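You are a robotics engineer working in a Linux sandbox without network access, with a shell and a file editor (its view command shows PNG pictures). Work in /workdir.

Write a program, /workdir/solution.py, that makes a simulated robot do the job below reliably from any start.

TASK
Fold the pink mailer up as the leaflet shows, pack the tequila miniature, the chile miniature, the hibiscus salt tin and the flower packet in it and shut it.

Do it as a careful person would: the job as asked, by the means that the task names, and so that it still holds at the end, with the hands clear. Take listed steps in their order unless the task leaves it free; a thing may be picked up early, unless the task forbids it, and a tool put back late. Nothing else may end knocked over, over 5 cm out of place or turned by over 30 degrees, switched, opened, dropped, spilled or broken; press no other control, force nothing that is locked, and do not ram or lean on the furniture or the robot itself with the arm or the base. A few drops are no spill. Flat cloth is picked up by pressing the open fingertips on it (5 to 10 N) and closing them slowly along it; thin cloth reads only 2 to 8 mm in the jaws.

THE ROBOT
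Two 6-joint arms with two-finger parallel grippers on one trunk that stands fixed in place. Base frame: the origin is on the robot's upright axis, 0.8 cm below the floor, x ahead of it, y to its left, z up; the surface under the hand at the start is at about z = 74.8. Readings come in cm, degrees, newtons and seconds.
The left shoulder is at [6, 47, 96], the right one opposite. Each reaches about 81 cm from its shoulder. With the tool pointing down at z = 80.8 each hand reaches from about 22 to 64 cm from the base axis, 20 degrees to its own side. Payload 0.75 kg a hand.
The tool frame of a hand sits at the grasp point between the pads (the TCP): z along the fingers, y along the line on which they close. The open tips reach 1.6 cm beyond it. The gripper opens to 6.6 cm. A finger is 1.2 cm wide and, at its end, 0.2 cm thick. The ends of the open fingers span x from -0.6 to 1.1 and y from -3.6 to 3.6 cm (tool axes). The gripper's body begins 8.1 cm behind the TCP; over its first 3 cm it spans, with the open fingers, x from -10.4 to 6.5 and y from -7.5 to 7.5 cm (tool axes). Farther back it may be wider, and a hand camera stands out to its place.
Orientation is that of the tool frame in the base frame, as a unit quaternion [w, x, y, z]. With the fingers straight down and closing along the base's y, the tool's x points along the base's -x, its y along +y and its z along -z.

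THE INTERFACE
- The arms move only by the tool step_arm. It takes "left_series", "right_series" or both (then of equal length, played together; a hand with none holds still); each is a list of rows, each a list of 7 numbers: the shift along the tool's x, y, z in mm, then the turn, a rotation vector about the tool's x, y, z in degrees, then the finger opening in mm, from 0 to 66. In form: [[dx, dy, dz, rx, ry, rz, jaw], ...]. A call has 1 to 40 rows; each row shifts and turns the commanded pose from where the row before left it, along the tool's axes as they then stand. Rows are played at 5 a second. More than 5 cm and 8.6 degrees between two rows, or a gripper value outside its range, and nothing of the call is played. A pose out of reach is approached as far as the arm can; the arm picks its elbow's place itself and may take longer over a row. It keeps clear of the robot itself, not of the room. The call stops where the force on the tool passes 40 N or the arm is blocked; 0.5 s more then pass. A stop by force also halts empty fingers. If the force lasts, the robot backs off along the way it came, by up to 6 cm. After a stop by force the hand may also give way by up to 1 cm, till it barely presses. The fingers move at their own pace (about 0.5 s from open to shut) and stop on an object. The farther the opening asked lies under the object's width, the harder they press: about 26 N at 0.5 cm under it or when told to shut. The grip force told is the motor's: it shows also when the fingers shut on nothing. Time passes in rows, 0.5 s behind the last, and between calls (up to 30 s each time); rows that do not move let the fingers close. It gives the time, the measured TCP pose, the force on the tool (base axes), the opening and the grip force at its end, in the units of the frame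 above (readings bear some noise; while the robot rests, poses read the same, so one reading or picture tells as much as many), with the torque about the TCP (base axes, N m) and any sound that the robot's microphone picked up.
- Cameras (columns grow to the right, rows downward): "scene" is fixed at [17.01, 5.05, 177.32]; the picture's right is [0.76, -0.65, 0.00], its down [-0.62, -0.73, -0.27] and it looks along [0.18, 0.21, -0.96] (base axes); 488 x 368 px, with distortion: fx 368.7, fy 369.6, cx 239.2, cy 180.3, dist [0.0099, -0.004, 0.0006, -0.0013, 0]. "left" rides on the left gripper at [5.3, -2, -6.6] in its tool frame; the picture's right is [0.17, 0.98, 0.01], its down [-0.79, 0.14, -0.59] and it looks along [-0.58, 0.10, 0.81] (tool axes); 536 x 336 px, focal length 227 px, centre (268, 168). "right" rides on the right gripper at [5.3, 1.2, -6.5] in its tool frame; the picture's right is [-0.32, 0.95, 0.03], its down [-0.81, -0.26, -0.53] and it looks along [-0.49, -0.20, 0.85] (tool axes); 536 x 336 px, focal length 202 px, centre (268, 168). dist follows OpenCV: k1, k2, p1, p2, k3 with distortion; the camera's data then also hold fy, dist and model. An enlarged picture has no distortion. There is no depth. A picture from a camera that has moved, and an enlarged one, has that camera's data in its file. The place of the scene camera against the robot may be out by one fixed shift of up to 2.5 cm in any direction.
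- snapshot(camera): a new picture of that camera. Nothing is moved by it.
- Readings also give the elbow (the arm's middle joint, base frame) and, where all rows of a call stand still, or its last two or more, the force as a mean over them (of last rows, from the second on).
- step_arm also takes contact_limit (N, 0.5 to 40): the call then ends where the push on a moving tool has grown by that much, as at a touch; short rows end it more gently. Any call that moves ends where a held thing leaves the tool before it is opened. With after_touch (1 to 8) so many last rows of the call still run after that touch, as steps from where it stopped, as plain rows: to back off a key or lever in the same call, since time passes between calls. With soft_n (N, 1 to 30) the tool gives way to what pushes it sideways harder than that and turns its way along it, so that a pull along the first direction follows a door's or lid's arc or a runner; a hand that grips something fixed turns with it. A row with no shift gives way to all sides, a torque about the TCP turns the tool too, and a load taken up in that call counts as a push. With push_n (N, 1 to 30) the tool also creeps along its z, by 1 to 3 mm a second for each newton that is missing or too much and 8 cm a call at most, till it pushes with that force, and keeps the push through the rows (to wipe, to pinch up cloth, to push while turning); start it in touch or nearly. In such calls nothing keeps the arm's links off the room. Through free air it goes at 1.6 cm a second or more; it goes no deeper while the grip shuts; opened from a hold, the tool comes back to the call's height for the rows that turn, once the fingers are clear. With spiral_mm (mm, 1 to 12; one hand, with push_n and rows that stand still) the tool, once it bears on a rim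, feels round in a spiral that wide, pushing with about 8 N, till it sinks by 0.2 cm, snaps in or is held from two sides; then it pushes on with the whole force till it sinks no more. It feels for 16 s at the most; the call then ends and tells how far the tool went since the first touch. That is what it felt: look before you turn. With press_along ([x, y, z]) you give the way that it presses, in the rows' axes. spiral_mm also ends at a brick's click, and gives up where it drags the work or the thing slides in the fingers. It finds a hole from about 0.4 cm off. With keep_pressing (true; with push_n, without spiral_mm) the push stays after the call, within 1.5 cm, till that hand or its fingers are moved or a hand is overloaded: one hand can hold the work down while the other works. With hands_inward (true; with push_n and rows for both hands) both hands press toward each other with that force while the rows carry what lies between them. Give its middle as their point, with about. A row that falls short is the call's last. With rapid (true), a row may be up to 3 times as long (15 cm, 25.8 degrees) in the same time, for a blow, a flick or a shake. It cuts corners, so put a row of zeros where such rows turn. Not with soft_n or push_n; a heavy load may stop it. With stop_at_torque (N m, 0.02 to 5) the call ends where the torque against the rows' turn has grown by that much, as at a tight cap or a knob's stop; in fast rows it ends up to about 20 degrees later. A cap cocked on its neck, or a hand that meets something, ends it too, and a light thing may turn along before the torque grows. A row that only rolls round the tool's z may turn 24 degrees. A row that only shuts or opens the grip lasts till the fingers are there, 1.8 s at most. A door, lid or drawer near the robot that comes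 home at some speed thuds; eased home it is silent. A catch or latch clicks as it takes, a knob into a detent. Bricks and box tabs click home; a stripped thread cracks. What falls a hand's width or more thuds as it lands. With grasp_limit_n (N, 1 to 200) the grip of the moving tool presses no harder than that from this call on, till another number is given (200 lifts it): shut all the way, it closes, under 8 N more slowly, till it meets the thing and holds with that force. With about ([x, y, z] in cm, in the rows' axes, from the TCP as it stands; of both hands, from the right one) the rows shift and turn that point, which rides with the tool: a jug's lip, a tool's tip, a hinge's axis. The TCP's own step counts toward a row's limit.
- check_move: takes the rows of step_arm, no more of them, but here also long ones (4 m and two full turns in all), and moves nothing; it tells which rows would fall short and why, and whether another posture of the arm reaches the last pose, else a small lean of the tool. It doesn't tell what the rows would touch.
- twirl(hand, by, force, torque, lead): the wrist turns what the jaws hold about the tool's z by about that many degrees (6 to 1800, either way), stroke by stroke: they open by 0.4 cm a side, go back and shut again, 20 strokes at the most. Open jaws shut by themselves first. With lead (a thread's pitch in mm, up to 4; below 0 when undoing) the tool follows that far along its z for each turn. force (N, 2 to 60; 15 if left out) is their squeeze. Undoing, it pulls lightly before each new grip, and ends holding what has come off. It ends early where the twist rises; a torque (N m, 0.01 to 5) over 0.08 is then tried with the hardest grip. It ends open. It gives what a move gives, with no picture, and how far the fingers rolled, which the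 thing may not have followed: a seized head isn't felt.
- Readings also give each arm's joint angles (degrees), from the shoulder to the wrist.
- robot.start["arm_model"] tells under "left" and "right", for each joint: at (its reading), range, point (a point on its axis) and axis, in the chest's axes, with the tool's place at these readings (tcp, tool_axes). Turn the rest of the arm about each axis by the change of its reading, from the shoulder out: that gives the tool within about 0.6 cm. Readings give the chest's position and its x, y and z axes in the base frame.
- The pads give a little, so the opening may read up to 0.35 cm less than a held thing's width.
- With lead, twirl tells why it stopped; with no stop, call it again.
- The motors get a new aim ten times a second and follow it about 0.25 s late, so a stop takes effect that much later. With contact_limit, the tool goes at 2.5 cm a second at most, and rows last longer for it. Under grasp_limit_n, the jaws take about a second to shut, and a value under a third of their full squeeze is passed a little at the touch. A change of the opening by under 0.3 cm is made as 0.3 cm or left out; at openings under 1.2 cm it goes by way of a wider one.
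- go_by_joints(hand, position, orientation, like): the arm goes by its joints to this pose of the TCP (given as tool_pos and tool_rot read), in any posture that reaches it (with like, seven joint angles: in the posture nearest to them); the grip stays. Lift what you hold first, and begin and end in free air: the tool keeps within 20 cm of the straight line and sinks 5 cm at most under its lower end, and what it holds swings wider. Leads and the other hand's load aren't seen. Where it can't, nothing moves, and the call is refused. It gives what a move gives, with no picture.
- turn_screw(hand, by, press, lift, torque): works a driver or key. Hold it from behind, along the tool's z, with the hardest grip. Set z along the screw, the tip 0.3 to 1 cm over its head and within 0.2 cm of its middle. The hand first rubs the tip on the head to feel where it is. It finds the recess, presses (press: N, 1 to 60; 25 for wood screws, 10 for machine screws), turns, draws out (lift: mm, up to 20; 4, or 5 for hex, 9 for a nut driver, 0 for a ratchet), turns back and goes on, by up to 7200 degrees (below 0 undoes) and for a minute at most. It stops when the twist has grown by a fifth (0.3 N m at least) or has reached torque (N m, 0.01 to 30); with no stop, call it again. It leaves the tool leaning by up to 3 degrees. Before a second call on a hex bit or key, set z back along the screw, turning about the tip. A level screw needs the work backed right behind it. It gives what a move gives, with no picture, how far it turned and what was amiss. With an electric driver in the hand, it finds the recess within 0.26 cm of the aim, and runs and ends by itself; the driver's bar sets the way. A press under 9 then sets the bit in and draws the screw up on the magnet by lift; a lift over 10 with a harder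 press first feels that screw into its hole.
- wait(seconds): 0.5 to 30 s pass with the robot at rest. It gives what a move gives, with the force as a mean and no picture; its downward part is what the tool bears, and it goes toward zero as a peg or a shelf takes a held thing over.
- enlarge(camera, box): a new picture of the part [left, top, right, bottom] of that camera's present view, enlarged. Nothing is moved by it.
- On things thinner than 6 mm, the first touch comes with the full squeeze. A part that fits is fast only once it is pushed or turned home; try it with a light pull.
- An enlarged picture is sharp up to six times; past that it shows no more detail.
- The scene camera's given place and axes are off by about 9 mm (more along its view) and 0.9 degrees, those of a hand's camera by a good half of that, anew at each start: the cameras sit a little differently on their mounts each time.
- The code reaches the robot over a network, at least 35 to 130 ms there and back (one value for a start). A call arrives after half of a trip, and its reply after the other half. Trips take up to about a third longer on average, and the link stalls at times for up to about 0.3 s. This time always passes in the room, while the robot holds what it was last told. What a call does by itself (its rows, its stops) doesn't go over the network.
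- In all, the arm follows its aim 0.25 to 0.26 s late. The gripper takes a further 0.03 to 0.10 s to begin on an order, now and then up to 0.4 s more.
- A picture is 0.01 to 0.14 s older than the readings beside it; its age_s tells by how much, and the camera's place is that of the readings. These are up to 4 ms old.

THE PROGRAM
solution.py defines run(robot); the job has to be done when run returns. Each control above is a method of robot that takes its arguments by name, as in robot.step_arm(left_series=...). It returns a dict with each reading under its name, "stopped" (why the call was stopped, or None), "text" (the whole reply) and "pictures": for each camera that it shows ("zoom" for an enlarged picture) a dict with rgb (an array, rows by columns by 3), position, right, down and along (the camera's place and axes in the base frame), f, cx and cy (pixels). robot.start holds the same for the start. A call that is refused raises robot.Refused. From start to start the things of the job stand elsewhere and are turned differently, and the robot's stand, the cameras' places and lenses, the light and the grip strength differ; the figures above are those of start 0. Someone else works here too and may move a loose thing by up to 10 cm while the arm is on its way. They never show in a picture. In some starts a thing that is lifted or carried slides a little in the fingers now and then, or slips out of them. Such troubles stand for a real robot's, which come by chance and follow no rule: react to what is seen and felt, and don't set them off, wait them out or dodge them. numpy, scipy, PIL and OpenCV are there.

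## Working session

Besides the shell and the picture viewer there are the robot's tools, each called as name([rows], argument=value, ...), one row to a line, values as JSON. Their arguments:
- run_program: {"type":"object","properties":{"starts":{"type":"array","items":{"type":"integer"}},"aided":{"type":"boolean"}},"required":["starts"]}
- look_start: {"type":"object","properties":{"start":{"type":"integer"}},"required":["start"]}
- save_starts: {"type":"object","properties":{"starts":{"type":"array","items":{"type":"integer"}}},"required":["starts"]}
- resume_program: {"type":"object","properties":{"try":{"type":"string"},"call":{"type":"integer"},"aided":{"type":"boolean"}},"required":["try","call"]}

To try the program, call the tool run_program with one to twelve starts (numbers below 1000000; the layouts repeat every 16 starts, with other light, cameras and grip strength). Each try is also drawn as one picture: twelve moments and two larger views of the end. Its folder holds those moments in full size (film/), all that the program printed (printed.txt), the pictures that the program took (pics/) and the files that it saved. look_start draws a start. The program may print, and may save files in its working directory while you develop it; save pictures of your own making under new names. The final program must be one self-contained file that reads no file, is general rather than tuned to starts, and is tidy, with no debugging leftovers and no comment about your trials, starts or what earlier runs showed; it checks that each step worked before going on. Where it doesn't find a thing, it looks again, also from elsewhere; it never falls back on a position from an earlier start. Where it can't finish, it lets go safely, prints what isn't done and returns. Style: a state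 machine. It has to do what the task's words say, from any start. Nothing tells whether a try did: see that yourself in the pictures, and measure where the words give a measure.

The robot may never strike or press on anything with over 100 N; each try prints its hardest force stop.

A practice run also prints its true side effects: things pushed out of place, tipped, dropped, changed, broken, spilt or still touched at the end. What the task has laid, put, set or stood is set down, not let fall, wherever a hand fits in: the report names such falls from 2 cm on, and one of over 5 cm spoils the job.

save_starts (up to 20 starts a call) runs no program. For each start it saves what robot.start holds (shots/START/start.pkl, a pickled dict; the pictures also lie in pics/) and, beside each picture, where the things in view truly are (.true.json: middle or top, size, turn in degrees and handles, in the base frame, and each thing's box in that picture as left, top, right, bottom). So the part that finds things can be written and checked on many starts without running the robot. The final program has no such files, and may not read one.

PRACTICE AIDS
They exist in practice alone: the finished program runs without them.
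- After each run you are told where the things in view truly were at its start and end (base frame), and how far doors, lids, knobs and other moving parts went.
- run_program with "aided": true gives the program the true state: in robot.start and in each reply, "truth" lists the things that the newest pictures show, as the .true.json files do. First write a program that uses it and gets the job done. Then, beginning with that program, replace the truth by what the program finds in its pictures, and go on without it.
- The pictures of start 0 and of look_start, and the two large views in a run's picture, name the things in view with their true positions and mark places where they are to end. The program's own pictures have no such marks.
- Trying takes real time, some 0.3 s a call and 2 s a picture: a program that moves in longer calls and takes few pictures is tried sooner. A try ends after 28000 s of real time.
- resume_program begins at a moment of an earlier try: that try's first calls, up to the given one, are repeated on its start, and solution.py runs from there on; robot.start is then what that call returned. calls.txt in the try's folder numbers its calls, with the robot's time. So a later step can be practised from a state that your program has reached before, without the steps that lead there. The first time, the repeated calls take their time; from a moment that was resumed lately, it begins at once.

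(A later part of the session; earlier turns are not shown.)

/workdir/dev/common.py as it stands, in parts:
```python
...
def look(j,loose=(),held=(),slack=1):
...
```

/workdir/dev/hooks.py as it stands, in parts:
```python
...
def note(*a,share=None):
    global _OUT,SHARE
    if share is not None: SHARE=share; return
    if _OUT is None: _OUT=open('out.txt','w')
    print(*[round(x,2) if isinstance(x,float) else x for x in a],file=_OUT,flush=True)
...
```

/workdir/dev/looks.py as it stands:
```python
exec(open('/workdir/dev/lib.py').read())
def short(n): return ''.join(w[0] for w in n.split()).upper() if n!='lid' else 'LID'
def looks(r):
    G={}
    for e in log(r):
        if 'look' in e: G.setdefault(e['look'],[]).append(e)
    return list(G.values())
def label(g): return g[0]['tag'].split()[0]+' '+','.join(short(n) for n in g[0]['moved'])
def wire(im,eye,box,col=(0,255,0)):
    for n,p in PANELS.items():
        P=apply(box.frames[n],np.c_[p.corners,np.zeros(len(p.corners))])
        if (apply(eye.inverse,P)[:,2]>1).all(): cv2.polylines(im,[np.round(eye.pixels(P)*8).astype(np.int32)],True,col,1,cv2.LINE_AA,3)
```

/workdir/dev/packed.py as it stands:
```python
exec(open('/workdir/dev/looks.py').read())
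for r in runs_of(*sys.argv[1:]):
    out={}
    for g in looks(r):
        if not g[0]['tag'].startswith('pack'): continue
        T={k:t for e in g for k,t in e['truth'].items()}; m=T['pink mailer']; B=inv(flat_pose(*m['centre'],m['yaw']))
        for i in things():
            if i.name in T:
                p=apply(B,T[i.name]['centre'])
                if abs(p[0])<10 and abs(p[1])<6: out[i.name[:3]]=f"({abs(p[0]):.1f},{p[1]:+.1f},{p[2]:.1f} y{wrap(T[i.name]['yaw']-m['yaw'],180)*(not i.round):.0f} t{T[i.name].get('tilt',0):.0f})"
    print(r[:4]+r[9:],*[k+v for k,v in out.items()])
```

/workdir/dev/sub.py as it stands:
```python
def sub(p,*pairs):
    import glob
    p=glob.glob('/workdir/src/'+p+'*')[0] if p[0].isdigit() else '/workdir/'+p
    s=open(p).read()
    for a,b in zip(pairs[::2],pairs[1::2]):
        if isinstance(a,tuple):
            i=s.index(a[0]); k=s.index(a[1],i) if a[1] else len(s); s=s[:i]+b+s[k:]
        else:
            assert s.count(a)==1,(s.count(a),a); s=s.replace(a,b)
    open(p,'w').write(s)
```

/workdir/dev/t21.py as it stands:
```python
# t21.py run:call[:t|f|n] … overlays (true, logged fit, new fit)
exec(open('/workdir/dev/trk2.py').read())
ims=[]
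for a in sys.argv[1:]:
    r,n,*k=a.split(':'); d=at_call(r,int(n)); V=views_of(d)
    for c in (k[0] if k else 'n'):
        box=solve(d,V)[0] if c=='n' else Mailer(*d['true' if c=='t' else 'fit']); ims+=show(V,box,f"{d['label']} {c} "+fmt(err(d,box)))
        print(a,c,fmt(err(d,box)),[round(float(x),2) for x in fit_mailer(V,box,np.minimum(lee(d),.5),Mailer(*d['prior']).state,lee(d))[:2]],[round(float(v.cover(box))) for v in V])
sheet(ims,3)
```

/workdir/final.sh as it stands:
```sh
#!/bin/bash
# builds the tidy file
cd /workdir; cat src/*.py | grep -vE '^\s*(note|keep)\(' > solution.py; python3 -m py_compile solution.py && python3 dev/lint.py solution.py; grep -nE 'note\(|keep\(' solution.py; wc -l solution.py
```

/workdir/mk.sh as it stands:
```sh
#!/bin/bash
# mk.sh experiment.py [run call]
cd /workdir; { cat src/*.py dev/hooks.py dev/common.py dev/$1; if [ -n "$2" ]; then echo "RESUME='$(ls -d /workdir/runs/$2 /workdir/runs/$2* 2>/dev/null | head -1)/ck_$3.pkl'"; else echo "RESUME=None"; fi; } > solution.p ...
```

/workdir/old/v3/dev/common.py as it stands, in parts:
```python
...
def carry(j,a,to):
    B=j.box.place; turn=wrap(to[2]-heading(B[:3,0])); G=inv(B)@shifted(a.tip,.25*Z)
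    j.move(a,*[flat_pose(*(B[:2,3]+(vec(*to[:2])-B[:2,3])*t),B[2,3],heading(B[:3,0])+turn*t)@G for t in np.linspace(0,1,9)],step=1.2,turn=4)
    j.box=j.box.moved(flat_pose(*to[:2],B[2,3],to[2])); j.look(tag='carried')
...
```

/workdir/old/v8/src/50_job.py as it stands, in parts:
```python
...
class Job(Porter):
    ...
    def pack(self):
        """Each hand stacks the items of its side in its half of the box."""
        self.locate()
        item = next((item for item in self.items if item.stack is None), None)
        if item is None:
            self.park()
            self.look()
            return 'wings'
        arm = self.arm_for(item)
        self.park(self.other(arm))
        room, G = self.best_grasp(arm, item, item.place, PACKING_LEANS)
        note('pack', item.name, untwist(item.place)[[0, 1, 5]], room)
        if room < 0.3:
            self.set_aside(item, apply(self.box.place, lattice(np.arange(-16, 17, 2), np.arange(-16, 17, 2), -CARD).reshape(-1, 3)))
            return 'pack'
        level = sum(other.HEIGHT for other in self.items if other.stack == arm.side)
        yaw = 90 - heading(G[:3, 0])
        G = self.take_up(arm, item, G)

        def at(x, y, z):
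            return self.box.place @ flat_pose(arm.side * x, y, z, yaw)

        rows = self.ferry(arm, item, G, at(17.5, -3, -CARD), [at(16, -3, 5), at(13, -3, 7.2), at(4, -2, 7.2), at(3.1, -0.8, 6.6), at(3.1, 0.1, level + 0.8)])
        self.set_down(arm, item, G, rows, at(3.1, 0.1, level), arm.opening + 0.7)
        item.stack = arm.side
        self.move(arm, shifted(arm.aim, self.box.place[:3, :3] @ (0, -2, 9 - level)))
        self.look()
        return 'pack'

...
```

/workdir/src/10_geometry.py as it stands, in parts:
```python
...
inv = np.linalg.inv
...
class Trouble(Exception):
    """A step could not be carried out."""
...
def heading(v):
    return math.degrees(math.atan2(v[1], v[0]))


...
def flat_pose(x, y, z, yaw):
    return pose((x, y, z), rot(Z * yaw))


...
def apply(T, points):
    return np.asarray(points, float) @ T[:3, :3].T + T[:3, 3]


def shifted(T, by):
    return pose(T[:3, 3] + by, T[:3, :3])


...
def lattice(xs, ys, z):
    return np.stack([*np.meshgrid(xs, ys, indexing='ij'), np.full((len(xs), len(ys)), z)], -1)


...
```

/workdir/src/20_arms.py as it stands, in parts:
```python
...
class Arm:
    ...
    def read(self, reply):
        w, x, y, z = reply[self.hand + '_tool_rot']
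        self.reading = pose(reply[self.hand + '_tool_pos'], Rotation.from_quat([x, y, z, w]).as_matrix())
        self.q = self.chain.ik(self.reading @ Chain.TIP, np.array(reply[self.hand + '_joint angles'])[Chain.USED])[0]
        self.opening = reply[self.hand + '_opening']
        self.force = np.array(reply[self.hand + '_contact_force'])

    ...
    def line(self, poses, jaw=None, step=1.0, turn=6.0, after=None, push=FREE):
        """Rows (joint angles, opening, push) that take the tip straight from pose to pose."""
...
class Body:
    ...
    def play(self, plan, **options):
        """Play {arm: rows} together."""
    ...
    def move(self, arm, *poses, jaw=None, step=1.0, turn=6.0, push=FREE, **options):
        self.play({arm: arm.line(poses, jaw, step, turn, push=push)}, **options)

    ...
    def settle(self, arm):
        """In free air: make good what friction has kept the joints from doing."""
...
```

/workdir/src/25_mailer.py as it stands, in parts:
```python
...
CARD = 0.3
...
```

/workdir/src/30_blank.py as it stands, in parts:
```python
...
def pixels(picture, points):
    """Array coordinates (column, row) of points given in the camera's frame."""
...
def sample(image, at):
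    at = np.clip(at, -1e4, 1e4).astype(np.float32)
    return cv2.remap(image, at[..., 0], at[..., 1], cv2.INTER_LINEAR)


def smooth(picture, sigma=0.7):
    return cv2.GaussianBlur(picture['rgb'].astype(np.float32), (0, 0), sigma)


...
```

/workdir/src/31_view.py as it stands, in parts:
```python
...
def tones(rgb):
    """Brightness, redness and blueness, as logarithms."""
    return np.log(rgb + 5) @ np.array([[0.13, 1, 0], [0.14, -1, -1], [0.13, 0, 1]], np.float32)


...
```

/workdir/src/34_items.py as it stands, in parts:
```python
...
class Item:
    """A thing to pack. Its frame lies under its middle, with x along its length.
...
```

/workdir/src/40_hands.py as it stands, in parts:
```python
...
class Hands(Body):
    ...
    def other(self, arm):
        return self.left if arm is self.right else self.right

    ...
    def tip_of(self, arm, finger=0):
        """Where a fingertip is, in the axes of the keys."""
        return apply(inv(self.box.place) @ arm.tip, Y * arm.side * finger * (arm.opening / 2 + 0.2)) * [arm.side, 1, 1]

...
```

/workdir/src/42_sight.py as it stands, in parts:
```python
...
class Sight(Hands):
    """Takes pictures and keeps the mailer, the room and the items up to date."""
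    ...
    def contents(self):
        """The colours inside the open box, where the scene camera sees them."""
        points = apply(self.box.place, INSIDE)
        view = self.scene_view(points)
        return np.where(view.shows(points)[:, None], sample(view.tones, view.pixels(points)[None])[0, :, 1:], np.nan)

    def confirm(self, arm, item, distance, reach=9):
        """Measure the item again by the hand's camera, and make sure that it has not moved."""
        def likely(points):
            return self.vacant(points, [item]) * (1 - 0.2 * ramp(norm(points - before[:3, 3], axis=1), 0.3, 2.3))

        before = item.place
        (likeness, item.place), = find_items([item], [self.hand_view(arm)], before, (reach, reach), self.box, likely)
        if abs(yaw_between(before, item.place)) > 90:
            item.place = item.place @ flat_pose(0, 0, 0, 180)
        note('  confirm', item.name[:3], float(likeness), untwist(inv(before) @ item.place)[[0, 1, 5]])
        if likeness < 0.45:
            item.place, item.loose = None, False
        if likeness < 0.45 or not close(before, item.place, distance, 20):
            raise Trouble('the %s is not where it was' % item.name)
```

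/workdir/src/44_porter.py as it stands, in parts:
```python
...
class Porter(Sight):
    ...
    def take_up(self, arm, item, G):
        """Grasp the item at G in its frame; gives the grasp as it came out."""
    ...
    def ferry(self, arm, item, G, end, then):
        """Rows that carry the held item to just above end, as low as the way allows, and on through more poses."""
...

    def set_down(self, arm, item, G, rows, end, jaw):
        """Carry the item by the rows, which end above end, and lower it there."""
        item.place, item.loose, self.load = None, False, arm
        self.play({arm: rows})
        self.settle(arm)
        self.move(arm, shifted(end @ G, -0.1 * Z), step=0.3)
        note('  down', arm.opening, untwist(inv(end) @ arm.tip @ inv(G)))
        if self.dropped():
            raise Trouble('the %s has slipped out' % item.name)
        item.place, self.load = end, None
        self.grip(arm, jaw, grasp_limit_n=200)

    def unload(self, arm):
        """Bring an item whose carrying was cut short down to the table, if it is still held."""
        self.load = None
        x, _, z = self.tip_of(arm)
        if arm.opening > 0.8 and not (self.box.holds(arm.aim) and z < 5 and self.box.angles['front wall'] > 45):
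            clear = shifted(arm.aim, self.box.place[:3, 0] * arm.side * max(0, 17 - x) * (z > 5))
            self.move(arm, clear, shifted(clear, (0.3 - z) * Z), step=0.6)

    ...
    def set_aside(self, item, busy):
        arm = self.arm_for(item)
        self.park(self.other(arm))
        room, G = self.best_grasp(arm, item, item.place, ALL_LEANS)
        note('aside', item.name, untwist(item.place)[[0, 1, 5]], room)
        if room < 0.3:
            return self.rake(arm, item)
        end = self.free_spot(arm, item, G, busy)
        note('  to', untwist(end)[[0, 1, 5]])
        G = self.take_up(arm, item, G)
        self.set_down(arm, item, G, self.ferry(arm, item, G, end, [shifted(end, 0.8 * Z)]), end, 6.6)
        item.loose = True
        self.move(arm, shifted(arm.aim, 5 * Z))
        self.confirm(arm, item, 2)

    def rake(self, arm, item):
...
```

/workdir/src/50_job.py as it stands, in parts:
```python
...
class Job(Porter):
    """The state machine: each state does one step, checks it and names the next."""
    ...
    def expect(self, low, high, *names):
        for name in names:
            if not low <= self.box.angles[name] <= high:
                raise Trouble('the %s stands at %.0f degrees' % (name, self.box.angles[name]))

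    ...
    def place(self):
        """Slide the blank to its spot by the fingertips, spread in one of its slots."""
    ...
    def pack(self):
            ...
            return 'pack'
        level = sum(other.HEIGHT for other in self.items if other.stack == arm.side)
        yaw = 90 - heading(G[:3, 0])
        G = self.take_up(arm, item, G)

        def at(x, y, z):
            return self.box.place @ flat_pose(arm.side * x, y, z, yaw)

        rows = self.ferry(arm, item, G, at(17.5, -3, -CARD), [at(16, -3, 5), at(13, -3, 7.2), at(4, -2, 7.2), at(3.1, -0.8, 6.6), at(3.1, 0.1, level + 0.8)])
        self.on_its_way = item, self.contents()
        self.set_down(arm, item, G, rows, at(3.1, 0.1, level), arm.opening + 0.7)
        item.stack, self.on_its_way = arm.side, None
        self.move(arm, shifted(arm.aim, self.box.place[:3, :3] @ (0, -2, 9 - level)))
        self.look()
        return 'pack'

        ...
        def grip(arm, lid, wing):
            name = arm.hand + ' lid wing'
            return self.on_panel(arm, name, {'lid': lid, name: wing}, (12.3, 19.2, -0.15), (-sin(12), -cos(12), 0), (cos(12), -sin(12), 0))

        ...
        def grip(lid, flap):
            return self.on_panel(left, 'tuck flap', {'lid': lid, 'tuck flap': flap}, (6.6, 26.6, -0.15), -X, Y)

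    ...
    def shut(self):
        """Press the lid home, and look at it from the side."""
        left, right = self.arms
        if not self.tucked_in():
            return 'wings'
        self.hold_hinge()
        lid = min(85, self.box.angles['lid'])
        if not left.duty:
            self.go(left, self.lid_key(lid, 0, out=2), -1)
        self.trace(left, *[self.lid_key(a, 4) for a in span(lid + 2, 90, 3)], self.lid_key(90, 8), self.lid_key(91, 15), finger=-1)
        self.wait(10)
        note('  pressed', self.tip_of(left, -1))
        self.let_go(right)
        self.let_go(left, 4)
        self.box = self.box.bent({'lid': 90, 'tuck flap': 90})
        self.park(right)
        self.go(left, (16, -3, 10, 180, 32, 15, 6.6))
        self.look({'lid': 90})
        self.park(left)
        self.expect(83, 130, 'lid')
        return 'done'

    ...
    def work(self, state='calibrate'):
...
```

```bash
cd /workdir && python3 - <<'E'
exec(open('/workdir/dev/sub.py').read())
sub('42', """    def confirm(self, arm, item, distance, reach=9):
""", """    def print_in_hand(self, arm, G):
        \"\"\"The print on the top of the item that is held at G, on a grid of 0.5 mm.\"\"\"
        picture = self.picture(arm.hand)
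        grid = apply(inv(G @ arm.mount), lattice(np.arange(-4.6, 4.6, 0.05), np.arange(-1.6, 1.6, 0.05), Item.HEIGHT))
        bright = tones(sample(smooth(picture), pixels(picture, grid)))[..., 0]
        return np.clip(bright - cv2.GaussianBlur(bright, (0, 0), 6), -0.08, 0.08)

    def slide(self, arm, G, before):
        \"\"\"How far the held item has slid along its length since its print was taken.\"\"\"
        likeness = cv2.matchTemplate(self.print_in_hand(arm, G), before[50:-50, 6:-6], cv2.TM_CCOEFF_NORMED)
        note('  slide', (cv2.minMaxLoc(likeness)[3][1] - 50) * 0.05, float(likeness.max()))
        return abs(cv2.minMaxLoc(likeness)[3][1] - 50) * 0.05

    def confirm(self, arm, item, distance, reach=9):
""")
sub('44', """    def set_down(self, arm, item, G, rows, end, jaw):
        \"\"\"Carry the item by the rows, which end above end, and lower it there.\"\"\"
        item.place, item.loose, self.load = None, False, arm
        self.play({arm: rows})
        self.settle(arm)
""", """    def carry(self, arm, item, rows):
        item.place, item.loose, self.load = None, False, arm
        self.play({arm: rows})

    def set_down(self, arm, item, G, end, jaw):
        self.settle(arm)
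""", """    def unload(self, arm):
""", """    def lay_on_table(self, arm, item, G, rows, end):
        \"\"\"Carry the item by the rows, which end above end, and leave it there.\"\"\"
        self.carry(arm, item, rows)
        self.set_down(arm, item, G, end, 6.6)
        item.loose = True
        self.move(arm, shifted(arm.aim, 5 * Z))
        self.confirm(arm, item, 2.5)

    def unload(self, arm):
""", """        self.set_down(arm, item, G, self.ferry(arm, item, G, end, [shifted(end, 0.8 * Z)]), end, 6.6)
        item.loose = True
        self.move(arm, shifted(arm.aim, 5 * Z))
        self.confirm(arm, item, 2)
""", """        self.lay_on_table(arm, item, G, self.ferry(arm, item, G, end, [shifted(end, 0.8 * Z)]), end)
""")
sub('50', """        rows = self.ferry(arm, item, G, at(17.5, -3, -CARD), [at(16, -3, 5), at(13, -3, 7.2), at(4, -2, 7.2), at(3.1, -0.8, 6.6), at(3.1, 0.1, level + 0.8)])
        self.on_its_way = item, self.contents()
        self.set_down(arm, item, G, rows, at(3.1, 0.1, level), arm.opening + 0.7)
""", """        way_over = self.ferry(arm, item, G, at(17.5, -3, -CARD), [at(16, -3, 5), at(13, -3, 7.2), at(4, -2, 7.2)])
        way_in = arm.line([at(3.1, -0.8, 6.6) @ G, at(3.1, 0.1, level + 0.8) @ G], step=1.2, after=way_over[-1:])
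        start, before = item.place, self.print_in_hand(arm, G)
        self.on_its_way = item, self.contents()
        for rows, passed in ((way_over, way_over), (way_in, way_over + way_in)):
            self.carry(arm, item, rows)
            if self.slide(arm, G, before) + item.length / 2 > 4.8:
                self.lay_on_table(arm, item, G, passed[::-1], start)
                self.on_its_way = None
                return self.look()
        self.set_down(arm, item, G, at(3.1, 0.1, level), arm.opening + 0.7)
""")
E
grep -n "def pack" -A50 src/50_job.py | head -60; cat dev/hooks.py dev/common.py dev/x30.py dev/x31.py; grep -h "shut:" runs/09[13]_*/out.txt | grep -i lid | cut -c1-120
```

```text
430:    def pack(self):
431-        """Each hand stacks the items of its side in its half of the box."""
432-        self.claim_fallen()
433-        self.locate()
434-        item = next((item for item in self.items if item.stack is None), None)
435-        if item is None:
436-            self.park()
437-            self.look()
438-            return 'wings'
439-        arm = self.arm_for(item)
440-        self.park(self.other(arm))
441-        room, G = self.best_grasp(arm, item, item.place, PACKING_LEANS)
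442-        note('pack', item.name, untwist(item.place)[[0, 1, 5]], room)
443-        if room < 0.3:
444-            self.set_aside(item, apply(self.box.place, lattice(np.arange(-16, 17, 2), np.arange(-16, 17, 2), -CARD).reshape(-1, 3)))
445-            return 'pack'
446-        level = sum(other.HEIGHT for other in self.items if other.stack == arm.side)
447-        yaw = 90 - heading(G[:3, 0])
448-        G = self.take_up(arm, item, G)
449-
450-        def at(x, y, z):
451-            return self.box.place @ flat_pose(arm.side * x, y, z, yaw)
452-
453-        way_over = self.ferry(arm, item, G, at(17.5, -3, -CARD), [at(16, -3, 5), at(13, -3, 7.2), at(4, -2, 7.2)])
454-        way_in = arm.line([at(3.1, -0.8, 6.6) @ G, at(3.1, 0.1, level + 0.8) @ G], step=1.2, after=way_over[-1:])
455-        start, before = item.place, self.print_in_hand(arm, G)
456-        self.on_its_way = item, self.contents()
457-        for rows, passed in ((way_over, way_over), (way_in, way_over + way_in)):
458-            self.carry(arm, item, rows)
459-            if self.slide(arm, G, before) + item.length / 2 > 4.8:
460-                self.lay_on_table(arm, item, G, passed[::-1], start)
461-                self.on_its_way = None
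462-                return self.look()
463-        self.set_down(arm, item, G, at(3.1, 0.1, level), arm.opening + 0.7)
464-        item.stack, self.on_its_way = arm.side, None
465-        self.move(arm, shifted(arm.aim, self.box.place[:3, :3] @ (0, -2, 9 - level)))
466-        self.look()
467-        return 'pack'
468-
469-    # -------- the lid
470-
471-    def wings(self):
472-        """Twist both wings square and lower the lid until they are inside the walls."""
473-        def grip(arm, lid, wing):
474-            name = arm.hand + ' lid wing'
475-            return self.on_panel(arm, name, {'lid': lid, name: wing}, (12.3, 19.2, -0.15), (-sin(12), -cos(12), 0), (cos(12), -sin(12), 0))
476-
477-        def check_grips():
478-            note('  wings', [arm.opening for arm in self.arms])
479-            if min(arm.opening for arm in self.arms) < 0.08:
480-                raise Trouble('a wing is not between the fingers')

# ---- development only
import pickle, os, time, traceback, glob
np.set_printoptions(precision=2,suppress=True,linewidth=220)
_OUT=None; LOG=[]; DRY=False
def note(*a,share=None):
    global _OUT,SHARE
    if share is not None: SHARE=share; return
    if _OUT is None: _OUT=open('out.txt','w')
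    print(*[round(x,2) if isinstance(x,float) else x for x in a],file=_OUT,flush=True)
class Spy:
    def __init__(s,robot): s.r=robot; s.start=robot.start; s.Refused=robot.Refused; s.n=0; s.truth={}; s.fresh={}; s.clock=0; s.tag=''; s.job=None; s.eat(robot.start)
    def eat(s,r):
        s.clock=r.get('clock',s.clock); s.fresh={t['name'].replace('pink mailer ',''):t for t in r.get('truth') or []}; s.truth.update(s.fresh)
    def __getattr__(s,name):
        def call(**k):
            s.n+=1; r=getattr(s.r,name)(**k); s.eat(r)
            for l in r['text'].split('\n'):
                if ('reach' in l or not l.startswith(('left','right','clock','chest','stops so','hardest'))) and name not in('snapshot','enlarge','check_move') : note('   >>',s.n,l)
            for c,p in (r.get('pictures') or {}).items():
                j=s.job; cam=k.get('camera',c)
                LOG.append(dict(tag=f'{s.tag} #{s.n}',cam=cam,pic=p,truth=dict(s.fresh),box=(j.box.place,dict(j.box.angles)) if hasattr(j,'box') else None,fix=getattr(j,'scene_fix',None),
                   arms={a.hand:dict(q=a.q+a.offset,tip=a.tip,opening=a.opening,camera=a.camera(p) if a.hand==cam else None) for a in j.arms}))
            return r
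        return call
def short(n): return ''.join(w[0] for w in n.split()).upper() if n!='lid' else 'LID'
def angles(j): return ' '.join(f"{short(n)}={t['now']:.0f}" for n,t in sorted(j.robot.fresh.items()) if 'now' in t and abs(t['now'])>=1)
def state(j,tag=''):
    B=inv(j.box.place); t=j.robot.fresh.get('pink mailer')
    note(f'[{j.robot.n} {j.robot.clock:.0f}s] {tag}:',*[f"{a.hand[0]} {apply(B,a.tip[:3,3]).round(1)} e{(B[:3,:3]@(a.tip[:3,3]-a.aim[:3,3])).round(1)}" for a in j.arms if abs(a.goal-REST[a.hand]).max()>8],'|',angles(j),'|',*((t['centre'],t['yaw'],t['tilt']) if t else ()))
def peek(j,tag,cams=('scene',),at=(0,3,4),half=25):
    old=j.robot.tag; j.robot.tag=tag; fresh={}
    for c in cams:
        if c=='scene':
            sc=j.robot.start['pictures']['scene']; C=inv(j.scene_fix@camera_pose(sc)); p=apply(C@j.box.place,at); u=pixels(sc,p); w=half*sc['f']/p[2]
            j.robot.enlarge(camera='scene',box=[int(v) for v in np.clip([u[0]-w,u[1]-w*.75,u[0]+w,u[1]+w*.75],0,[488,368,488,368])])
        else: j.robot.snapshot(camera=c)
        fresh.update(j.robot.fresh)
    j.robot.fresh=fresh; state(j,tag); j.robot.tag=old
def keep(j,name):
    d=dict(j.__dict__); r=d.pop('robot'); arms=[dict(a.__dict__,chain=None) for a in d.pop('arms')]; d['load']=None; d['worker']=getattr(d.get('worker'),'hand','right'); d.pop('left'); d.pop('right'); d['box']=(j.box.place,j.box.angles); d['items']=[i.__dict__ for i in j.items]; d['room']=j.room.__dict__
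    pickle.dump((d,arms,r.start,name),open(f'ck_{r.n}.pkl','wb')); note(f'=== {name} at call {r.n}, {r.clock:.0f}s, cpu {time.process_time():.0f}')
    if name==STOP: raise KeyboardInterrupt('stop')
def old_room(d):
    i=3 if len(d['low'])==4 else 2
    return Room(d['turn'],d['near'],d['right'],d['left'],(heading(d['axes'][i][:,0]),d['low'][i,0],d['high'][i,0]))
def restore(robot,path):
    d,arms,start,name=pickle.load(open(path,'rb')); now=robot.start; robot.start=start; robot.n=int(path.split('_')[-1][:-4])
    j=Job(robot); j.__dict__.update(d); j.box=Mailer(*j.box) if isinstance(j.box,tuple) else Mailer(j.box)
    j.room=old_room(d['room']); j.items=things()
    for i,s in zip(j.items,d['items']): i.__dict__.update(s)
    for a,s in zip(j.arms,arms):
        s.pop('chain'); a.__dict__.update(s)
        if 'duty' not in s and a.push[2]<-5: a.stay()
    j.worker=getattr(j,d.get('worker','right'))
    if 'locked' not in d: j.locked=[n for h in HANDS if j.box.angles[h+' inner wall']>75 for n in OPEN_BOX if not n.startswith(HANDS[h=='left'])]
    if name!='explore': j.choose_spots()
    return j,name
def run(robot):
    robot=Spy(robot)
    try:
        j,name=restore(robot,RESUME) if RESUME else (Job(robot),'calibrate')
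        robot.job=j; experiment(j,name)
    except (Exception, KeyboardInterrupt): note(traceback.format_exc())
    finally:
        for e in LOG: e['pic']=dict(e['pic'])
        pickle.dump(LOG,open('log.pkl','wb')); pickle.dump(MOT,open('mot.pkl','wb'))
PIV={'front wall':(0,-5.9),'back wall':(0,5.9),'left outer wall':(-9.87,0),'right outer wall':(9.87,0)}
FLAT={'left wall top':(-15.93,0),'right wall top':(15.93,0),'left inner wall':(-16.62,0),'right inner wall':(16.62,0)}
def true_box(T):
    m=T['pink mailer']; P=[((0,0),m['centre'])]+[(p,T[n]['pivot']) for n,p in PIV.items() if n in T]
    P+=[(p,T[n]['pivot']) for n,p in FLAT.items() if n in T and T[n]['pivot'][2]<m['centre'][2]+.6]
    ax=[(n,heading(T[n]['axis'])) for n in T if 'axis' in T[n] and (n in PIV or n in FLAT or n in('lid','tuck flap'))]
    def f(x):
        B=flat_pose(x[0],x[1],0,x[2])
        return np.r_[np.concatenate([(apply(B,(*a,0))-b)[:2] for a,b in P])/.03,(x[2]-m['yaw'])/.3,[wrap(x[2]-h,90)/.3 for n,h in ax[:1]]]
    x=least_squares(f,[*m['centre'][:2],m['yaw']]).x
    return flat_pose(x[0],x[1],0,x[2])
def see_truth(j,tag='see',cams=('scene',)):
    peek(j,tag,cams); T=true_box(j.robot.fresh)
    if not hasattr(j,'bridge'): j.bridge=j.box.place@inv(T)
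    j.box=j.box.moved(j.bridge@T).bent({n:t['now'] for n,t in j.robot.fresh.items() if 'now' in t})
def closeup(j,arm,finger,tag,half=26):
    if DRY: return
    p=j.robot.start['pictures'][arm.hand]; u=pixels(p,apply(inv(arm.mount@twist(arm.mount_error)),Y*arm.side*finger*(arm.opening/2+.2)))
    j.robot.tag=tag; j.robot.enlarge(camera=arm.hand,box=[int(v) for v in (u[0]-half*1.4,u[1]-half,u[0]+half*1.4,u[1]+half)])

MOT=[]
_take=Body.take
def take(self,reply):
    q0=[a.q for a in self.arms]; _take(self,reply)
    MOT.append([dict(n=self.robot.n,q0=p,q=a.q,cmd=a.chain.ik(a.told@Chain.TIP,a.q)[0],goal=a.goal-a.offset,lead=a.lead,bias=a.bias,play=a.play,push=a.push,force=a.force,torque=reply[a.hand+'_torque']) for a,p in zip(self.arms,q0)])
Body.take=take
_look=Sight.look
def look(j,loose=(),held=(),slack=1):
    named={**dict(held),**dict(loose)}
    if DRY: j.box=j.box.bent(named); return
    import sys; tag=sys._getframe(1).f_code.co_name; j.robot.tag=tag; n0=len(LOG); was=j.box; j.box=j.box.bent(named)
    try: _look(j,loose,held,slack)
    finally:
        j.robot.tag=''; fresh={}; err=''; A=j.box.angles
        for e in LOG[n0:]: fresh.update(e['truth']); e.update(look=n0,moved=dict(loose),slack=slack,locked=list(j.locked),fit=(j.box.place,dict(A)))
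        if 'pink mailer' in fresh:
            T=true_box(fresh)
            if not hasattr(j,'bridge'): j.bridge=was.place@inv(T)
            j.real={**getattr(j,'real',was.angles),**{n:t['now'] for n,t in fresh.items() if 'now' in t}}
            for e in LOG[n0:]: e.update(true=(j.bridge@T,dict(j.real)))
            e=untwist(inv(j.bridge@T)@j.box.place); err=f'| err {e[0]:+.2f} {e[1]:+.2f} {e[5]:+.1f} '+' '.join(f'{short(n)}{v-j.real[n]:+.0f}' for n,v in A.items() if abs(v-j.real[n])>(3 if n in loose else 6) and n not in j.locked)
        ch=' '.join(f"{short(n)}={v:.0f}" for n,v in A.items() if n in named or abs(v-was.angles[n])>=4)
        note(f'[{j.robot.n}] {tag}:',ch,'|',untwist(inv(was.place)@j.box.place)[[0,1,5]].round(1),f'{SHARE:.2f}',err)
Job.look=look
STOP=None
def experiment(j,name):
    j.work(globals().get('FIRST') or name)
FIRST=None
def experiment(j,name):
    j.work(name)
STOP='front_ear'
[552] shut: LID=91 | [ 0.1 -0.  -0.1] 0.76 | err -0.06 +0.05 -0.0 
[559] shut: LID=91 | [0.  0.1 0.2] 0.79 | err +0.08 -0.03 +0.5 
[585] shut: LID=87 | [-0.  0.  0.] 0.71 | err -0.01 +0.01 +0.2 LID-4
[591] shut: LID=92 | [-0.   0.  -0.1] 0.73 | err +0.14 -0.03 -0.1 
[620] shut: LID=92 | [-0.1 -0.  -0.2] 0.81 | err -0.03 -0.02 -0.2 
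[617] shut: LID=88 | [ 0.  0. -0.] 0.69 | err -0.01 +0.12 +0.1 LID-3
[579] shut: LID=89 | [0. 0. 0.] 0.72 | err +0.06 +0.04 -0.0 
[602] shut: LID=91 | [-0.   0.1 -0.3] 0.73 | err -0.10 +0.08 -0.0 
[661] shut: LID=92 | [ 0.   0.1 -0.1] 0.69 | err -0.01 +0.03 -0.2 
[559] shut: LID=94 | [-0.   0.  -0.2] 0.77 | err -0.00 -0.06 -0.0 
[581] shut: LID=84 | [-0.2 -1.1 -1.7] 0.70 | err +0.13 +0.12 -0.0 LID-7
[575] shut: LID=83 | [-0.   0.   0.1] 0.69 | err +0.11 +0.11 +0.1 LID-8
[564] shut: LID=97 | [-0.  -0.  -0.2] 0.75 | err +0.03 -0.03 +0.0 LID+6
[615] shut: LID=91 | [ 0.1  0.1 -0.2] 0.80 | err +0.05 +0.04 +0.1 
[616] shut: LID=92 | [-0.   0.1 -0.2] 0.76 | err -0.09 +0.07 +0.0 
[628] shut: LID=88 | [-0.   0.  -0.2] 0.74 | err -0.00 +0.05 -0.2 
```

```bash
cd /workdir && grep -h "pressed" runs/084_*/out.txt runs/09[13]_*/out.txt | tr '\n' ' '; python3 dev/t21.py 091_start223:575:tf 093_start227:564:f
```

```text
  pressed [ 0.44 -2.33  5.86]   pressed [ 0.45 -2.26  5.86]   pressed [ 0.54 -2.45  5.64]   pressed [ 0.44 -2.78  5.83]   pressed [ 0.37 -2.26  6.06]   pressed [ 0.25 -2.73  5.82]   pressed [ 0.52 -2.15  5.87]   pressed [ 0.79 -2.44  5.87]   pressed [ 0.86 -2.2   5.84]   pressed [ 0.39 -1.91  6.02]   pressed [ 0.52 -2.35  5.95]   pressed [ 0.67 -2.22  5.97]   pressed [ 0.3  -2.48  5.85]   pressed [ 0.45 -2.32  5.85]   pressed [ 0.35 -2.23  5.78]   pressed [ 0.68 -2.64  5.87] 091_start223:575:tf t +0.00 +0.00 +0.0  (0.00) [524.73, 0.69] [286, 372, 230]
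091_start223:575:tf f +0.11 +0.11 +0.1 LID-8 TF+3 (0.00) [528.16, 0.69] [287, 378, 228]
093_start227:564:f f +0.03 -0.03 +0.0 LID+6 (0.00) [392.84, 0.74] [208, 110, 314]
```

View /workdir/v/a.png

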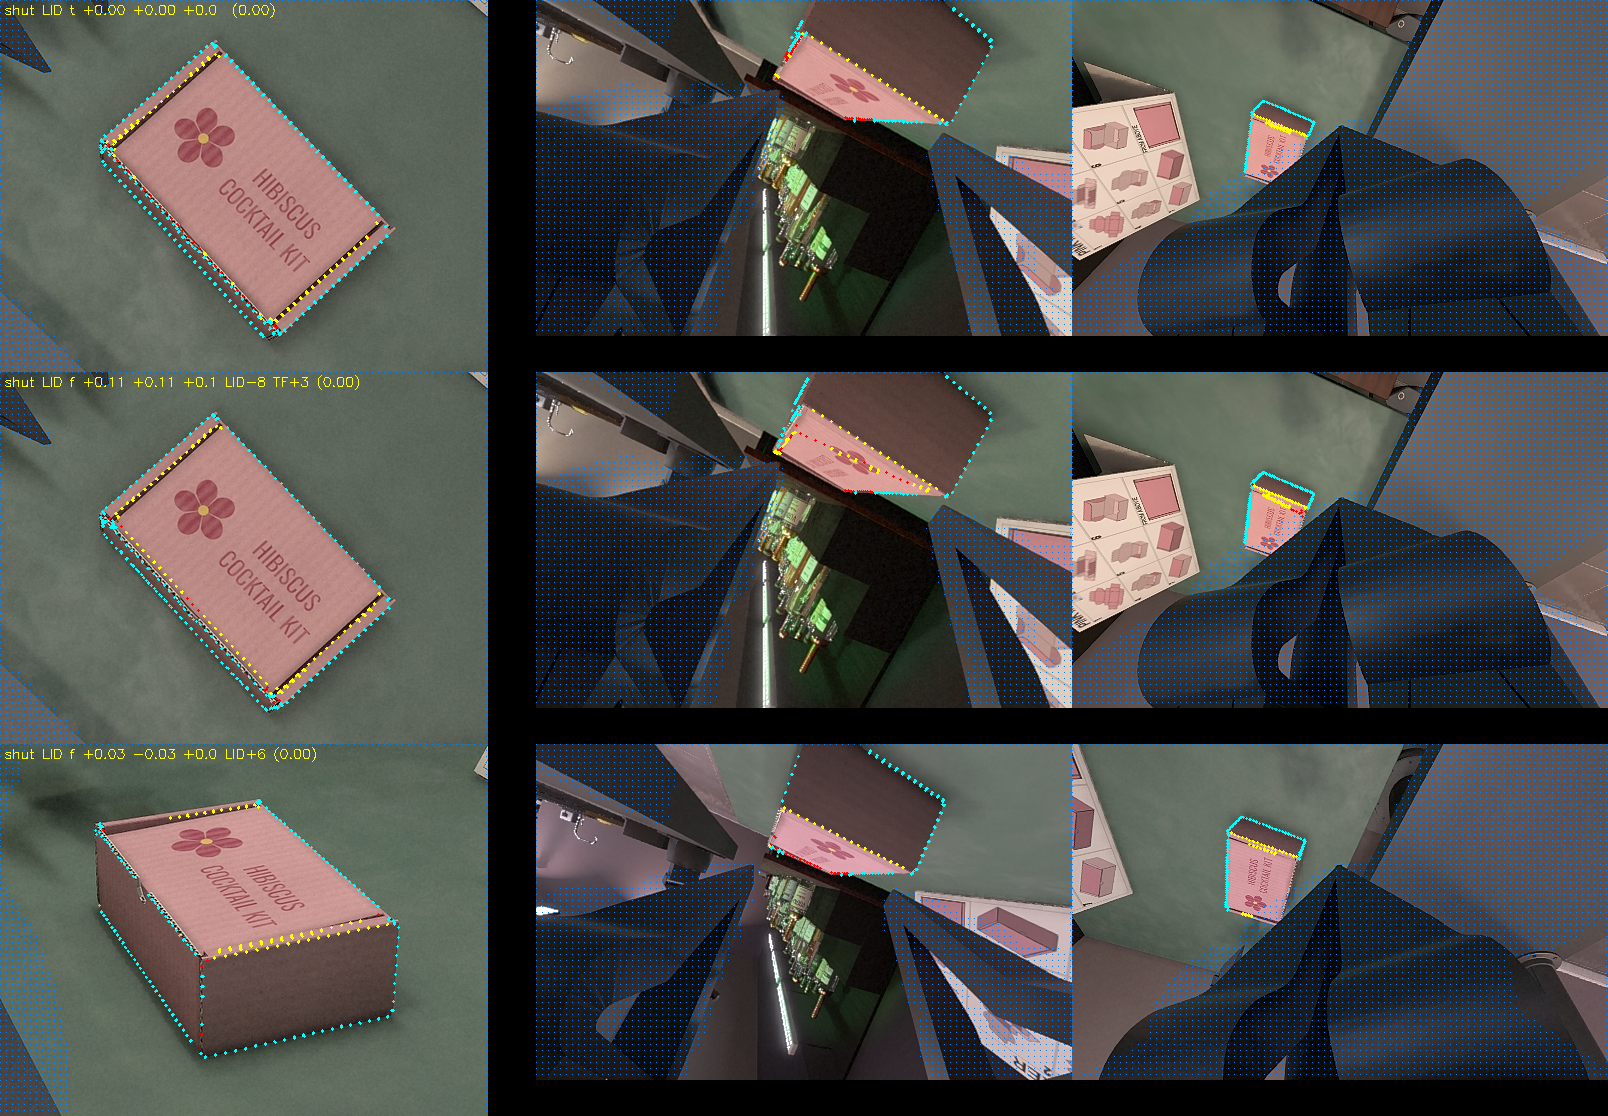

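```bash
cd /workdir && python3 - <<'E'
exec(open('/workdir/dev/sub.py').read())
sub('50', """        note('  pressed', self.tip_of(left, -1))
""", """        note('  pressed', self.tip_of(left, -1))
        home = self.tip_of(left, -1)[2] < 6.45
""", """        self.expect(83, 130, 'lid')
""", """        self.expect(79, 130, 'lid')
        if not home:
            raise Trouble('the lid does not go home')
""", """        level = sum(other.HEIGHT for other in self.items if other.stack == arm.side)
        yaw = 90 - heading(G[:3, 0])
        G = self.take_up(arm, item, G)

        def at(x, y, z):
            return self.box.place @ flat_pose(arm.side * x, y, z, yaw)

""", """        self.look()
        return 'pack'

    def put_in(self, arm, item, G):
        \"\"\"Lay the item on the hand's stack; if it slides too far in the fingers to clear the walls, lay it back instead.\"\"\"
        def at(x, y, z):
            return self.box.place @ flat_pose(arm.side * x, y, z, yaw)

        level = sum(other.HEIGHT for other in self.items if other.stack == arm.side)
        yaw = 90 - heading(G[:3, 0])
        G = self.take_up(arm, item, G)
""", """reshape(-1, 3)))
            return 'pack'
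        self.look()
""", """reshape(-1, 3)))
        else:
            self.put_in(arm, item, G)
            self.on_its_way = None
        self.look()
""", """                self.lay_on_table(arm, item, G, passed[::-1], start)
                self.on_its_way = None
                return self.look()
""", """                return self.lay_on_table(arm, item, G, passed[::-1], start)
""", """        item.stack, self.on_its_way = arm.side, None
        self.move(arm, shifted(arm.aim, self.box.place[:3, :3] @ (0, -2, 9 - level)))
        self.look()
        return 'pack'
""", """        item.stack, self.on_its_way = arm.side, None
        self.move(arm, shifted(arm.aim, self.box.place[:3, :3] @ (0, -2, 9 - level)))
""")
E
grep -n "def claim_fallen" -A56 src/50_job.py
cat > dev/x32.py <<'E'
# test of the reaction: the grip is shifted on purpose after the first print of each bottle
_print=Sight.print_in_hand; SHIFTS={'tequila miniature':[1.2],'chile miniature':[-1.0],'flower packet':[1.0]}
def print_in_hand(j,arm,G):
    out=_print(j,arm,G)
    item=next(i for i in j.items if i.stack is None)
    if j.load is None and SHIFTS.get(item.name):
        s=SHIFTS[item.name].pop(); T=arm.aim; d=item.place[:3,0]*np.sign(G[0,0])*s
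        j.grip(arm,6); j.move(arm,shifted(T,d)); j.grip(arm,0,grasp_limit_n=item.squeeze); note('  shifted grip by',s)
    return out
Job.print_in_hand=print_in_hand
def experiment(j,name):
    j.work(name)
E
./final.sh; grep "===" runs/091_start212/out.txt | grep -E "pack|shift|wings"
```

```text
420:    def claim_fallen(self):
421-        """An item that was lost on its way is in the box if the inside of that has changed since it was picked up."""
422-        if self.on_its_way:
423-            self.park()
424-            (item, before), self.on_its_way = self.on_its_way, None
425-            changed = INSIDE[norm(self.contents() - before, axis=1) > 0.15]
426-            note('changed', len(changed))
427-            if len(changed) > 40:
428-                item.place, item.loose, item.stack = self.box.place @ pose(changed.mean(0)), False, np.sign(changed[:, 0].mean())
429-
430-    def pack(self):
431-        """Each hand stacks the items of its side in its half of the box."""
432-        self.claim_fallen()
433-        self.locate()
434-        item = next((item for item in self.items if item.stack is None), None)
435-        if item is None:
436-            self.park()
437-            self.look()
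438-            return 'wings'
439-        arm = self.arm_for(item)
440-        self.park(self.other(arm))
441-        room, G = self.best_grasp(arm, item, item.place, PACKING_LEANS)
442-        note('pack', item.name, untwist(item.place)[[0, 1, 5]], room)
443-        if room < 0.3:
444-            self.set_aside(item, apply(self.box.place, lattice(np.arange(-16, 17, 2), np.arange(-16, 17, 2), -CARD).reshape(-1, 3)))
445-        else:
446-            self.put_in(arm, item, G)
447-            self.on_its_way = None
448-        self.look()
449-        return 'pack'
450-
451-    def put_in(self, arm, item, G):
452-        """Lay the item on the hand's stack; if it slides too far in the fingers to clear the walls, lay it back instead."""
453-        def at(x, y, z):
454-            return self.box.place @ flat_pose(arm.side * x, y, z, yaw)
455-
456-        level = sum(other.HEIGHT for other in self.items if other.stack == arm.side)
457-        yaw = 90 - heading(G[:3, 0])
458-        G = self.take_up(arm, item, G)
459-        way_over = self.ferry(arm, item, G, at(17.5, -3, -CARD), [at(16, -3, 5), at(13, -3, 7.2), at(4, -2, 7.2)])
460-        way_in = arm.line([at(3.1, -0.8, 6.6) @ G, at(3.1, 0.1, level + 0.8) @ G], step=1.2, after=way_over[-1:])
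461-        start, before = item.place, self.print_in_hand(arm, G)
462-        self.on_its_way = item, self.contents()
463-        for rows, passed in ((way_over, way_over), (way_in, way_over + way_in)):
464-            self.carry(arm, item, rows)
465-            if self.slide(arm, G, before) + item.length / 2 > 4.8:
466-                return self.lay_on_table(arm, item, G, passed[::-1], start)
467-        self.set_down(arm, item, G, at(3.1, 0.1, level), arm.opening + 0.7)
468-        item.stack, self.on_its_way = arm.side, None
469-        self.move(arm, shifted(arm.aim, self.box.place[:3, :3] @ (0, -2, 9 - level)))
470-
471-    # -------- the lid
472-
473-    def wings(self):
474-        """Twist both wings square and lower the lid until they are inside the walls."""
475-        def grip(arm, lid, wing):
476-            name = arm.hand + ' lid wing'
unused function run
unused global run
attribute box ravel 1344
2281 solution.py
=== shift_box at call 381, 706s, cpu 73
=== pack at call 393, 719s, cpu 73
=== pack at call 415, 764s, cpu 81
=== pack at call 437, 800s, cpu 82
=== pack at call 457, 832s, cpu 84
=== pack at call 481, 891s, cpu 98
=== wings at call 485, 896s, cpu 99
```

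```bash
cd /workdir && python3 - <<'E'
exec(open('/workdir/dev/sub.py').read())
sub('50', """        item.stack, self.on_its_way = arm.side, None
""", """        item.stack = arm.side
""")
E
./mk.sh x32.py 091_start212 393 && tail -2 solution.py
```

```text
    j.work(name)
RESUME='/workdir/runs/091_start212/ck_393.pkl'
```

resume_program(try="091_start212", call=393, aided=true)

```text
start 212: the program ran to its end; ended at 1115 s after 229 calls; force stops 0; side effects: none; picture: runs/095_start212/film.png
truly, at the start (base frame, cm): pink mailer middle [28.6, 21.3, 74.5], turned -84.0 degrees; tequila miniature middle [31.5, 53.6, 75.2], turned 127.0 degrees; pink mailer inside top [29.0, 21.3, 74.7], turned -84.0 degrees; chile miniature middle [24.5, -16.0, 75.2], turned 130.0 degrees; hibiscus salt tin middle [48.5, -0.5, 75.3], turned -90.0 degrees; flower packet middle [45.0, 46.7, 75.3], turned -113.0 degrees; pink mailer right wall top middle [30.4, 5.1, 74.5], turned to 0.0 degrees (shut 90.0, open 0.0); pink mailer right inner wall middle [30.8, 1.8, 74.5], turned to 0.0 degrees (shut 90.0, open 0.0); pink mailer right outer wall middle [30.0, 8.5, 74.5], turned to -0.0 degrees (shut 90.0, open 0.0); pink mailer right front ear middle [21.2, 8.3, 74.5], turned to -0.0 degrees (shut 90.0, open 0.0); pink mailer right back ear middle [38.7, 10.2, 74.5], turned to 0.0 degrees (shut 90.0, open 0.0); pink mailer front wall middle [19.7, 20.3, 74.5], turned to 0.0 degrees (shut 90.0, open 0.0); pink mailer back wall middle [37.5, 22.3, 74.5], turned to -0.0 degrees (shut 90.0, open 0.0); pink mailer right lid wing middle [47.6, 12.4, 74.5], turned to 0.0 degrees (shut 90.0, open 0.0); pink mailer left back ear middle [36.0, 34.3, 74.5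], turned to 0.0 degrees (shut 90.0, open 0.0); pink mailer lid middle [46.2, 23.3, 74.5], turned to -0.0 degrees (shut 90.0, open 0.0)
truly, at the end (base frame, cm): pink mailer middle [36.7, 6.8, 74.5], turned -94.0 degrees; vodka bottle middle [40.8, -48.5, 93.9], turned -41.0 degrees; pink mailer left wall top middle [37.3, 16.3, 80.7], turned to 81.0 degrees (shut 90.0, open 0.0); pink mailer right wall top middle [36.1, -2.7, 80.7], turned to 87.4 degrees (shut 90.0, open 0.0); pink mailer left outer wall middle [37.3, 16.7, 77.6], turned to 89.6 degrees (shut 90.0, open 0.0); pink mailer left front ear middle [34.0, 16.5, 77.5], turned to 89.5 degrees (shut 90.0, open 0.0); pink mailer left inner wall middle [37.3, 16.0, 77.8], turned to 98.3 degrees (shut 90.0, open 0.0); pink mailer right outer wall middle [36.0, -3.0, 77.6], turned to 89.6 degrees (shut 90.0, open 0.0); pink mailer right lid wing middle [36.2, -1.9, 78.2], turned to 89.0 degrees (shut 90.0, open 0.0); pink mailer right inner wall middle [36.1, -2.3, 77.7], turned to 92.0 degrees (shut 90.0, open 0.0); dry vermouth bottle middle [61.9, -44.5, 112.9], turned -81.0 degrees; pink mailer lid middle [36.7, 6.8, 80.4], turned to 91.2 degrees (shut 90.0, open 0.0); leaflet middle [69.1, 25.1, 87.7], turned -81.0 degrees; pink mailer front wall middle [30.7, 7.2, 77.6], turned to 89.2 degrees (shut 90.0, open 0.0); pink mailer tuck flap middle [31.0, 7.2, 77.5], turned to 88.4 degrees (shut 90.0, open 0.0)
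truly, parts that move: pink mailer right wall top turns from 90 (shut) to 0 (open) degrees: 0 at the start, 0 to 98.7 on the way, 87.4 at the end; pink mailer right inner wall turns from 90 (shut) to 0 (open) degrees: 0 at the start, 0 to 99.4 on the way, 92 at the end; pink mailer right outer wall turns from 90 (shut) to 0 (open) degrees: -0 at the start, -0 to 90.4 on the way, 89.6 at the end; pink mailer right front ear turns from 90 (shut) to 0 (open) degrees: -0 at the start, -16.1 to 151.1 on the way, 89.5 at the end; pink mailer right back ear turns from 90 (shut) to 0 (open) degrees: 0 at the start, -13.4 to 142.2 on the way, 89.5 at the end; pink mailer front wall turns from 90 (shut) to 0 (open) degrees: 0 at the start, 0 to 143.5 on the way, 89.2 at the end; pink mailer back wall turns from 90 (shut) to 0 (open) degrees: -0 at the start, -0.1 to 142.4 on the way, 91.1 at the end; pink mailer right lid wing turns from 90 (shut) to 0 (open) degrees: 0 at the start, 0 to 90.9 on the way, 89 at the end
```

```bash
cd /workdir && cut -c1-130 runs/095_start212/out.txt | head -90; python3 dev/packed.py 95
```

```text
pack tequila miniature [  30.07   54.07 -137.  ] 2.37
  confirm teq 0.78 [-0. -0. -4.]
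  confirm teq 0.76 [0. 0. 0.]
  grasp tequila miniature 3.73
  confirm teq 0.73 [0.  0.6 2. ]
  shifted grip by 1.2
  slide -1.0 0.4
  down 3.7 [-0.09  0.56  0.1   1.57  0.33  0.28]
  confirm teq 0.77 [-1.2  0.5  0. ]
[424] pack:  | [-0.  -0.   0.1] 0.79 | err -0.19 +0.04 -0.0 
=== pack at call 424, 778s, cpu 8
pack tequila miniature [  31.68   54.01 -139.  ] 2.75
  confirm teq 0.71 [-0.1 -0.1  0. ]
  confirm teq 0.71 [ 0.  0. -2.]
  grasp tequila miniature 3.8
  confirm teq 0.72 [-0.1  0.4  0. ]
  slide 0.0 0.6
  slide 0.0 0.59
  down 3.8 [-0.17  0.06  0.04  0.26  0.46  0.22]
[450] pack:  | [ 0.1  0.  -0. ] 0.79 | err -0.14 +0.08 -0.0 
=== pack at call 450, 815s, cpu 9
pack chile miniature [  23.74  -15.74 -139.  ] 1.61
  confirm chi 0.83 [-0. -0.  0.]
  confirm chi 0.83 [-0.1 -0.   0. ]
  grasp chile miniature 3.8
  confirm chi 0.81 [ 0.  -0.1  0. ]
  shifted grip by -1.0
  slide 1.15 0.66
  down 3.8 [-0.26 -0.19  0.2  -0.53  0.86  0.12]
  confirm chi 0.83 [ 0.8 -0.1  0. ]
[476] pack:  | [-0.2  0.   0.2] 0.79 | err -0.33 +0.13 +0.2 
=== pack at call 476, 860s, cpu 10
pack chile miniature [  23.08  -16.05 -139.  ] 1.17
  confirm chi 0.83 [-0. -0.  0.]
  confirm chi 0.82 [-0.1 -0.  -2. ]
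  grasp chile miniature 3.83
  confirm chi 0.81 [-0.  -0.2  2. ]
  slide 0.0 0.72
  slide 0.0 0.76
  down 3.8 [ 0.02  0.26  0.11  0.56 -0.42  0.13]
[497] pack:  | [ 0.3 -0.1 -0.2] 0.77 | err -0.07 +0.08 -0.1 
=== pack at call 497, 887s, cpu 11
pack hibiscus salt tin [ 55.  -12.3   0. ] 2.61
  confirm hib 0.85 [ 0.  -0.1  0. ]
  confirm hib 0.67 [0. 0. 0.]
  grasp hibiscus salt tin 4.79
  confirm hib 0.65 [0.  0.2 0. ]
  slide 0.0 0.77
  slide 0.0 0.77
  down 4.79 [-0.    0.06  0.08 -0.02 -0.32  0.06]
[520] pack:  | [ 0.   0.  -0.1] 0.77 | err -0.05 +0.08 -0.1 
=== pack at call 520, 918s, cpu 13
pack flower packet [ 43.5   47.23 -23.  ] 1.75
  confirm flo 0.86 [0.  0.2 2. ]
  confirm flo 0.87 [ 0.  -0.1 -2. ]
  grasp flower packet 4.22
  confirm flo 0.86 [ 0.2 -0.4  2. ]
  shifted grip by 1.0
  slide -0.95 0.8
  slide -0.95 0.8
  down 4.22 [ 0.06  0.04  0.08 -0.32 -0.38  0.25]
[551] pack:  | [-0.   0.   0.1] 0.80 | err -0.10 +0.11 -0.0 
=== pack at call 551, 982s, cpu 28
[555] pack:  | [-0.1 -0.  -0. ] 0.80 | err -0.12 +0.09 +0.0 
=== wings at call 555, 987s, cpu 28
  wings [0.2, 0.2]
[562] wings:  | [ 0.2 -0.1  0.5] 0.76 | err -0.03 -0.01 -0.0 
  wings [0.17, 0.17]
[566] wings: LID=47 LLW=90 RLW=90 | [-0.1  0.3 -0. ] 0.69 | err -0.01 -0.03 -0.1 LID+54
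=== tuck at call 566, 1003s, cpu 29
[573] tuck:  | [ 0.   0.  -0.1] 0.72 | err +0.04 +0.00 -0.1 
  pinch 0.17
[587] tuck: LID=63 TF=5 | [-0.2  0.2  0.6] 0.73 | err -0.21 +0.07 +0.4 
[594] hold_hinge:  | [-0.1  0.  -0.3] 0.68 | err -0.32 +0.07 -0.2 
[601] tuck: LID=56 TF=55 | [ 0.1  0.1 -2.6] 0.74 | err +0.00 +0.05 -0.2 TF+52
=== lead_in at call 601, 1060s, cpu 33
[610] lead_in: LID=74 TF=105 | [-0.5 -0.7 -1.3] 0.75 | err +0.03 -0.01 -0.2 TF+4
=== shut at call 610, 1082s, cpu 35
  pressed [ 0.59 -2.16  5.85]
[621] shut: LID=84 | [-0.1 -0.   0.1] 0.69 | err -0.03 -0.02 -0.1 LID-7
=== done at call 622, 1115s, cpu 37
095_212 teq(3.2,+0.2,1.0 y1 t0) chi(2.4,+0.3,1.0 y-3 t0) hib(3.0,+0.1,2.8 y0 t0) flo(3.3,-0.8,2.8 y-2 t0)
```

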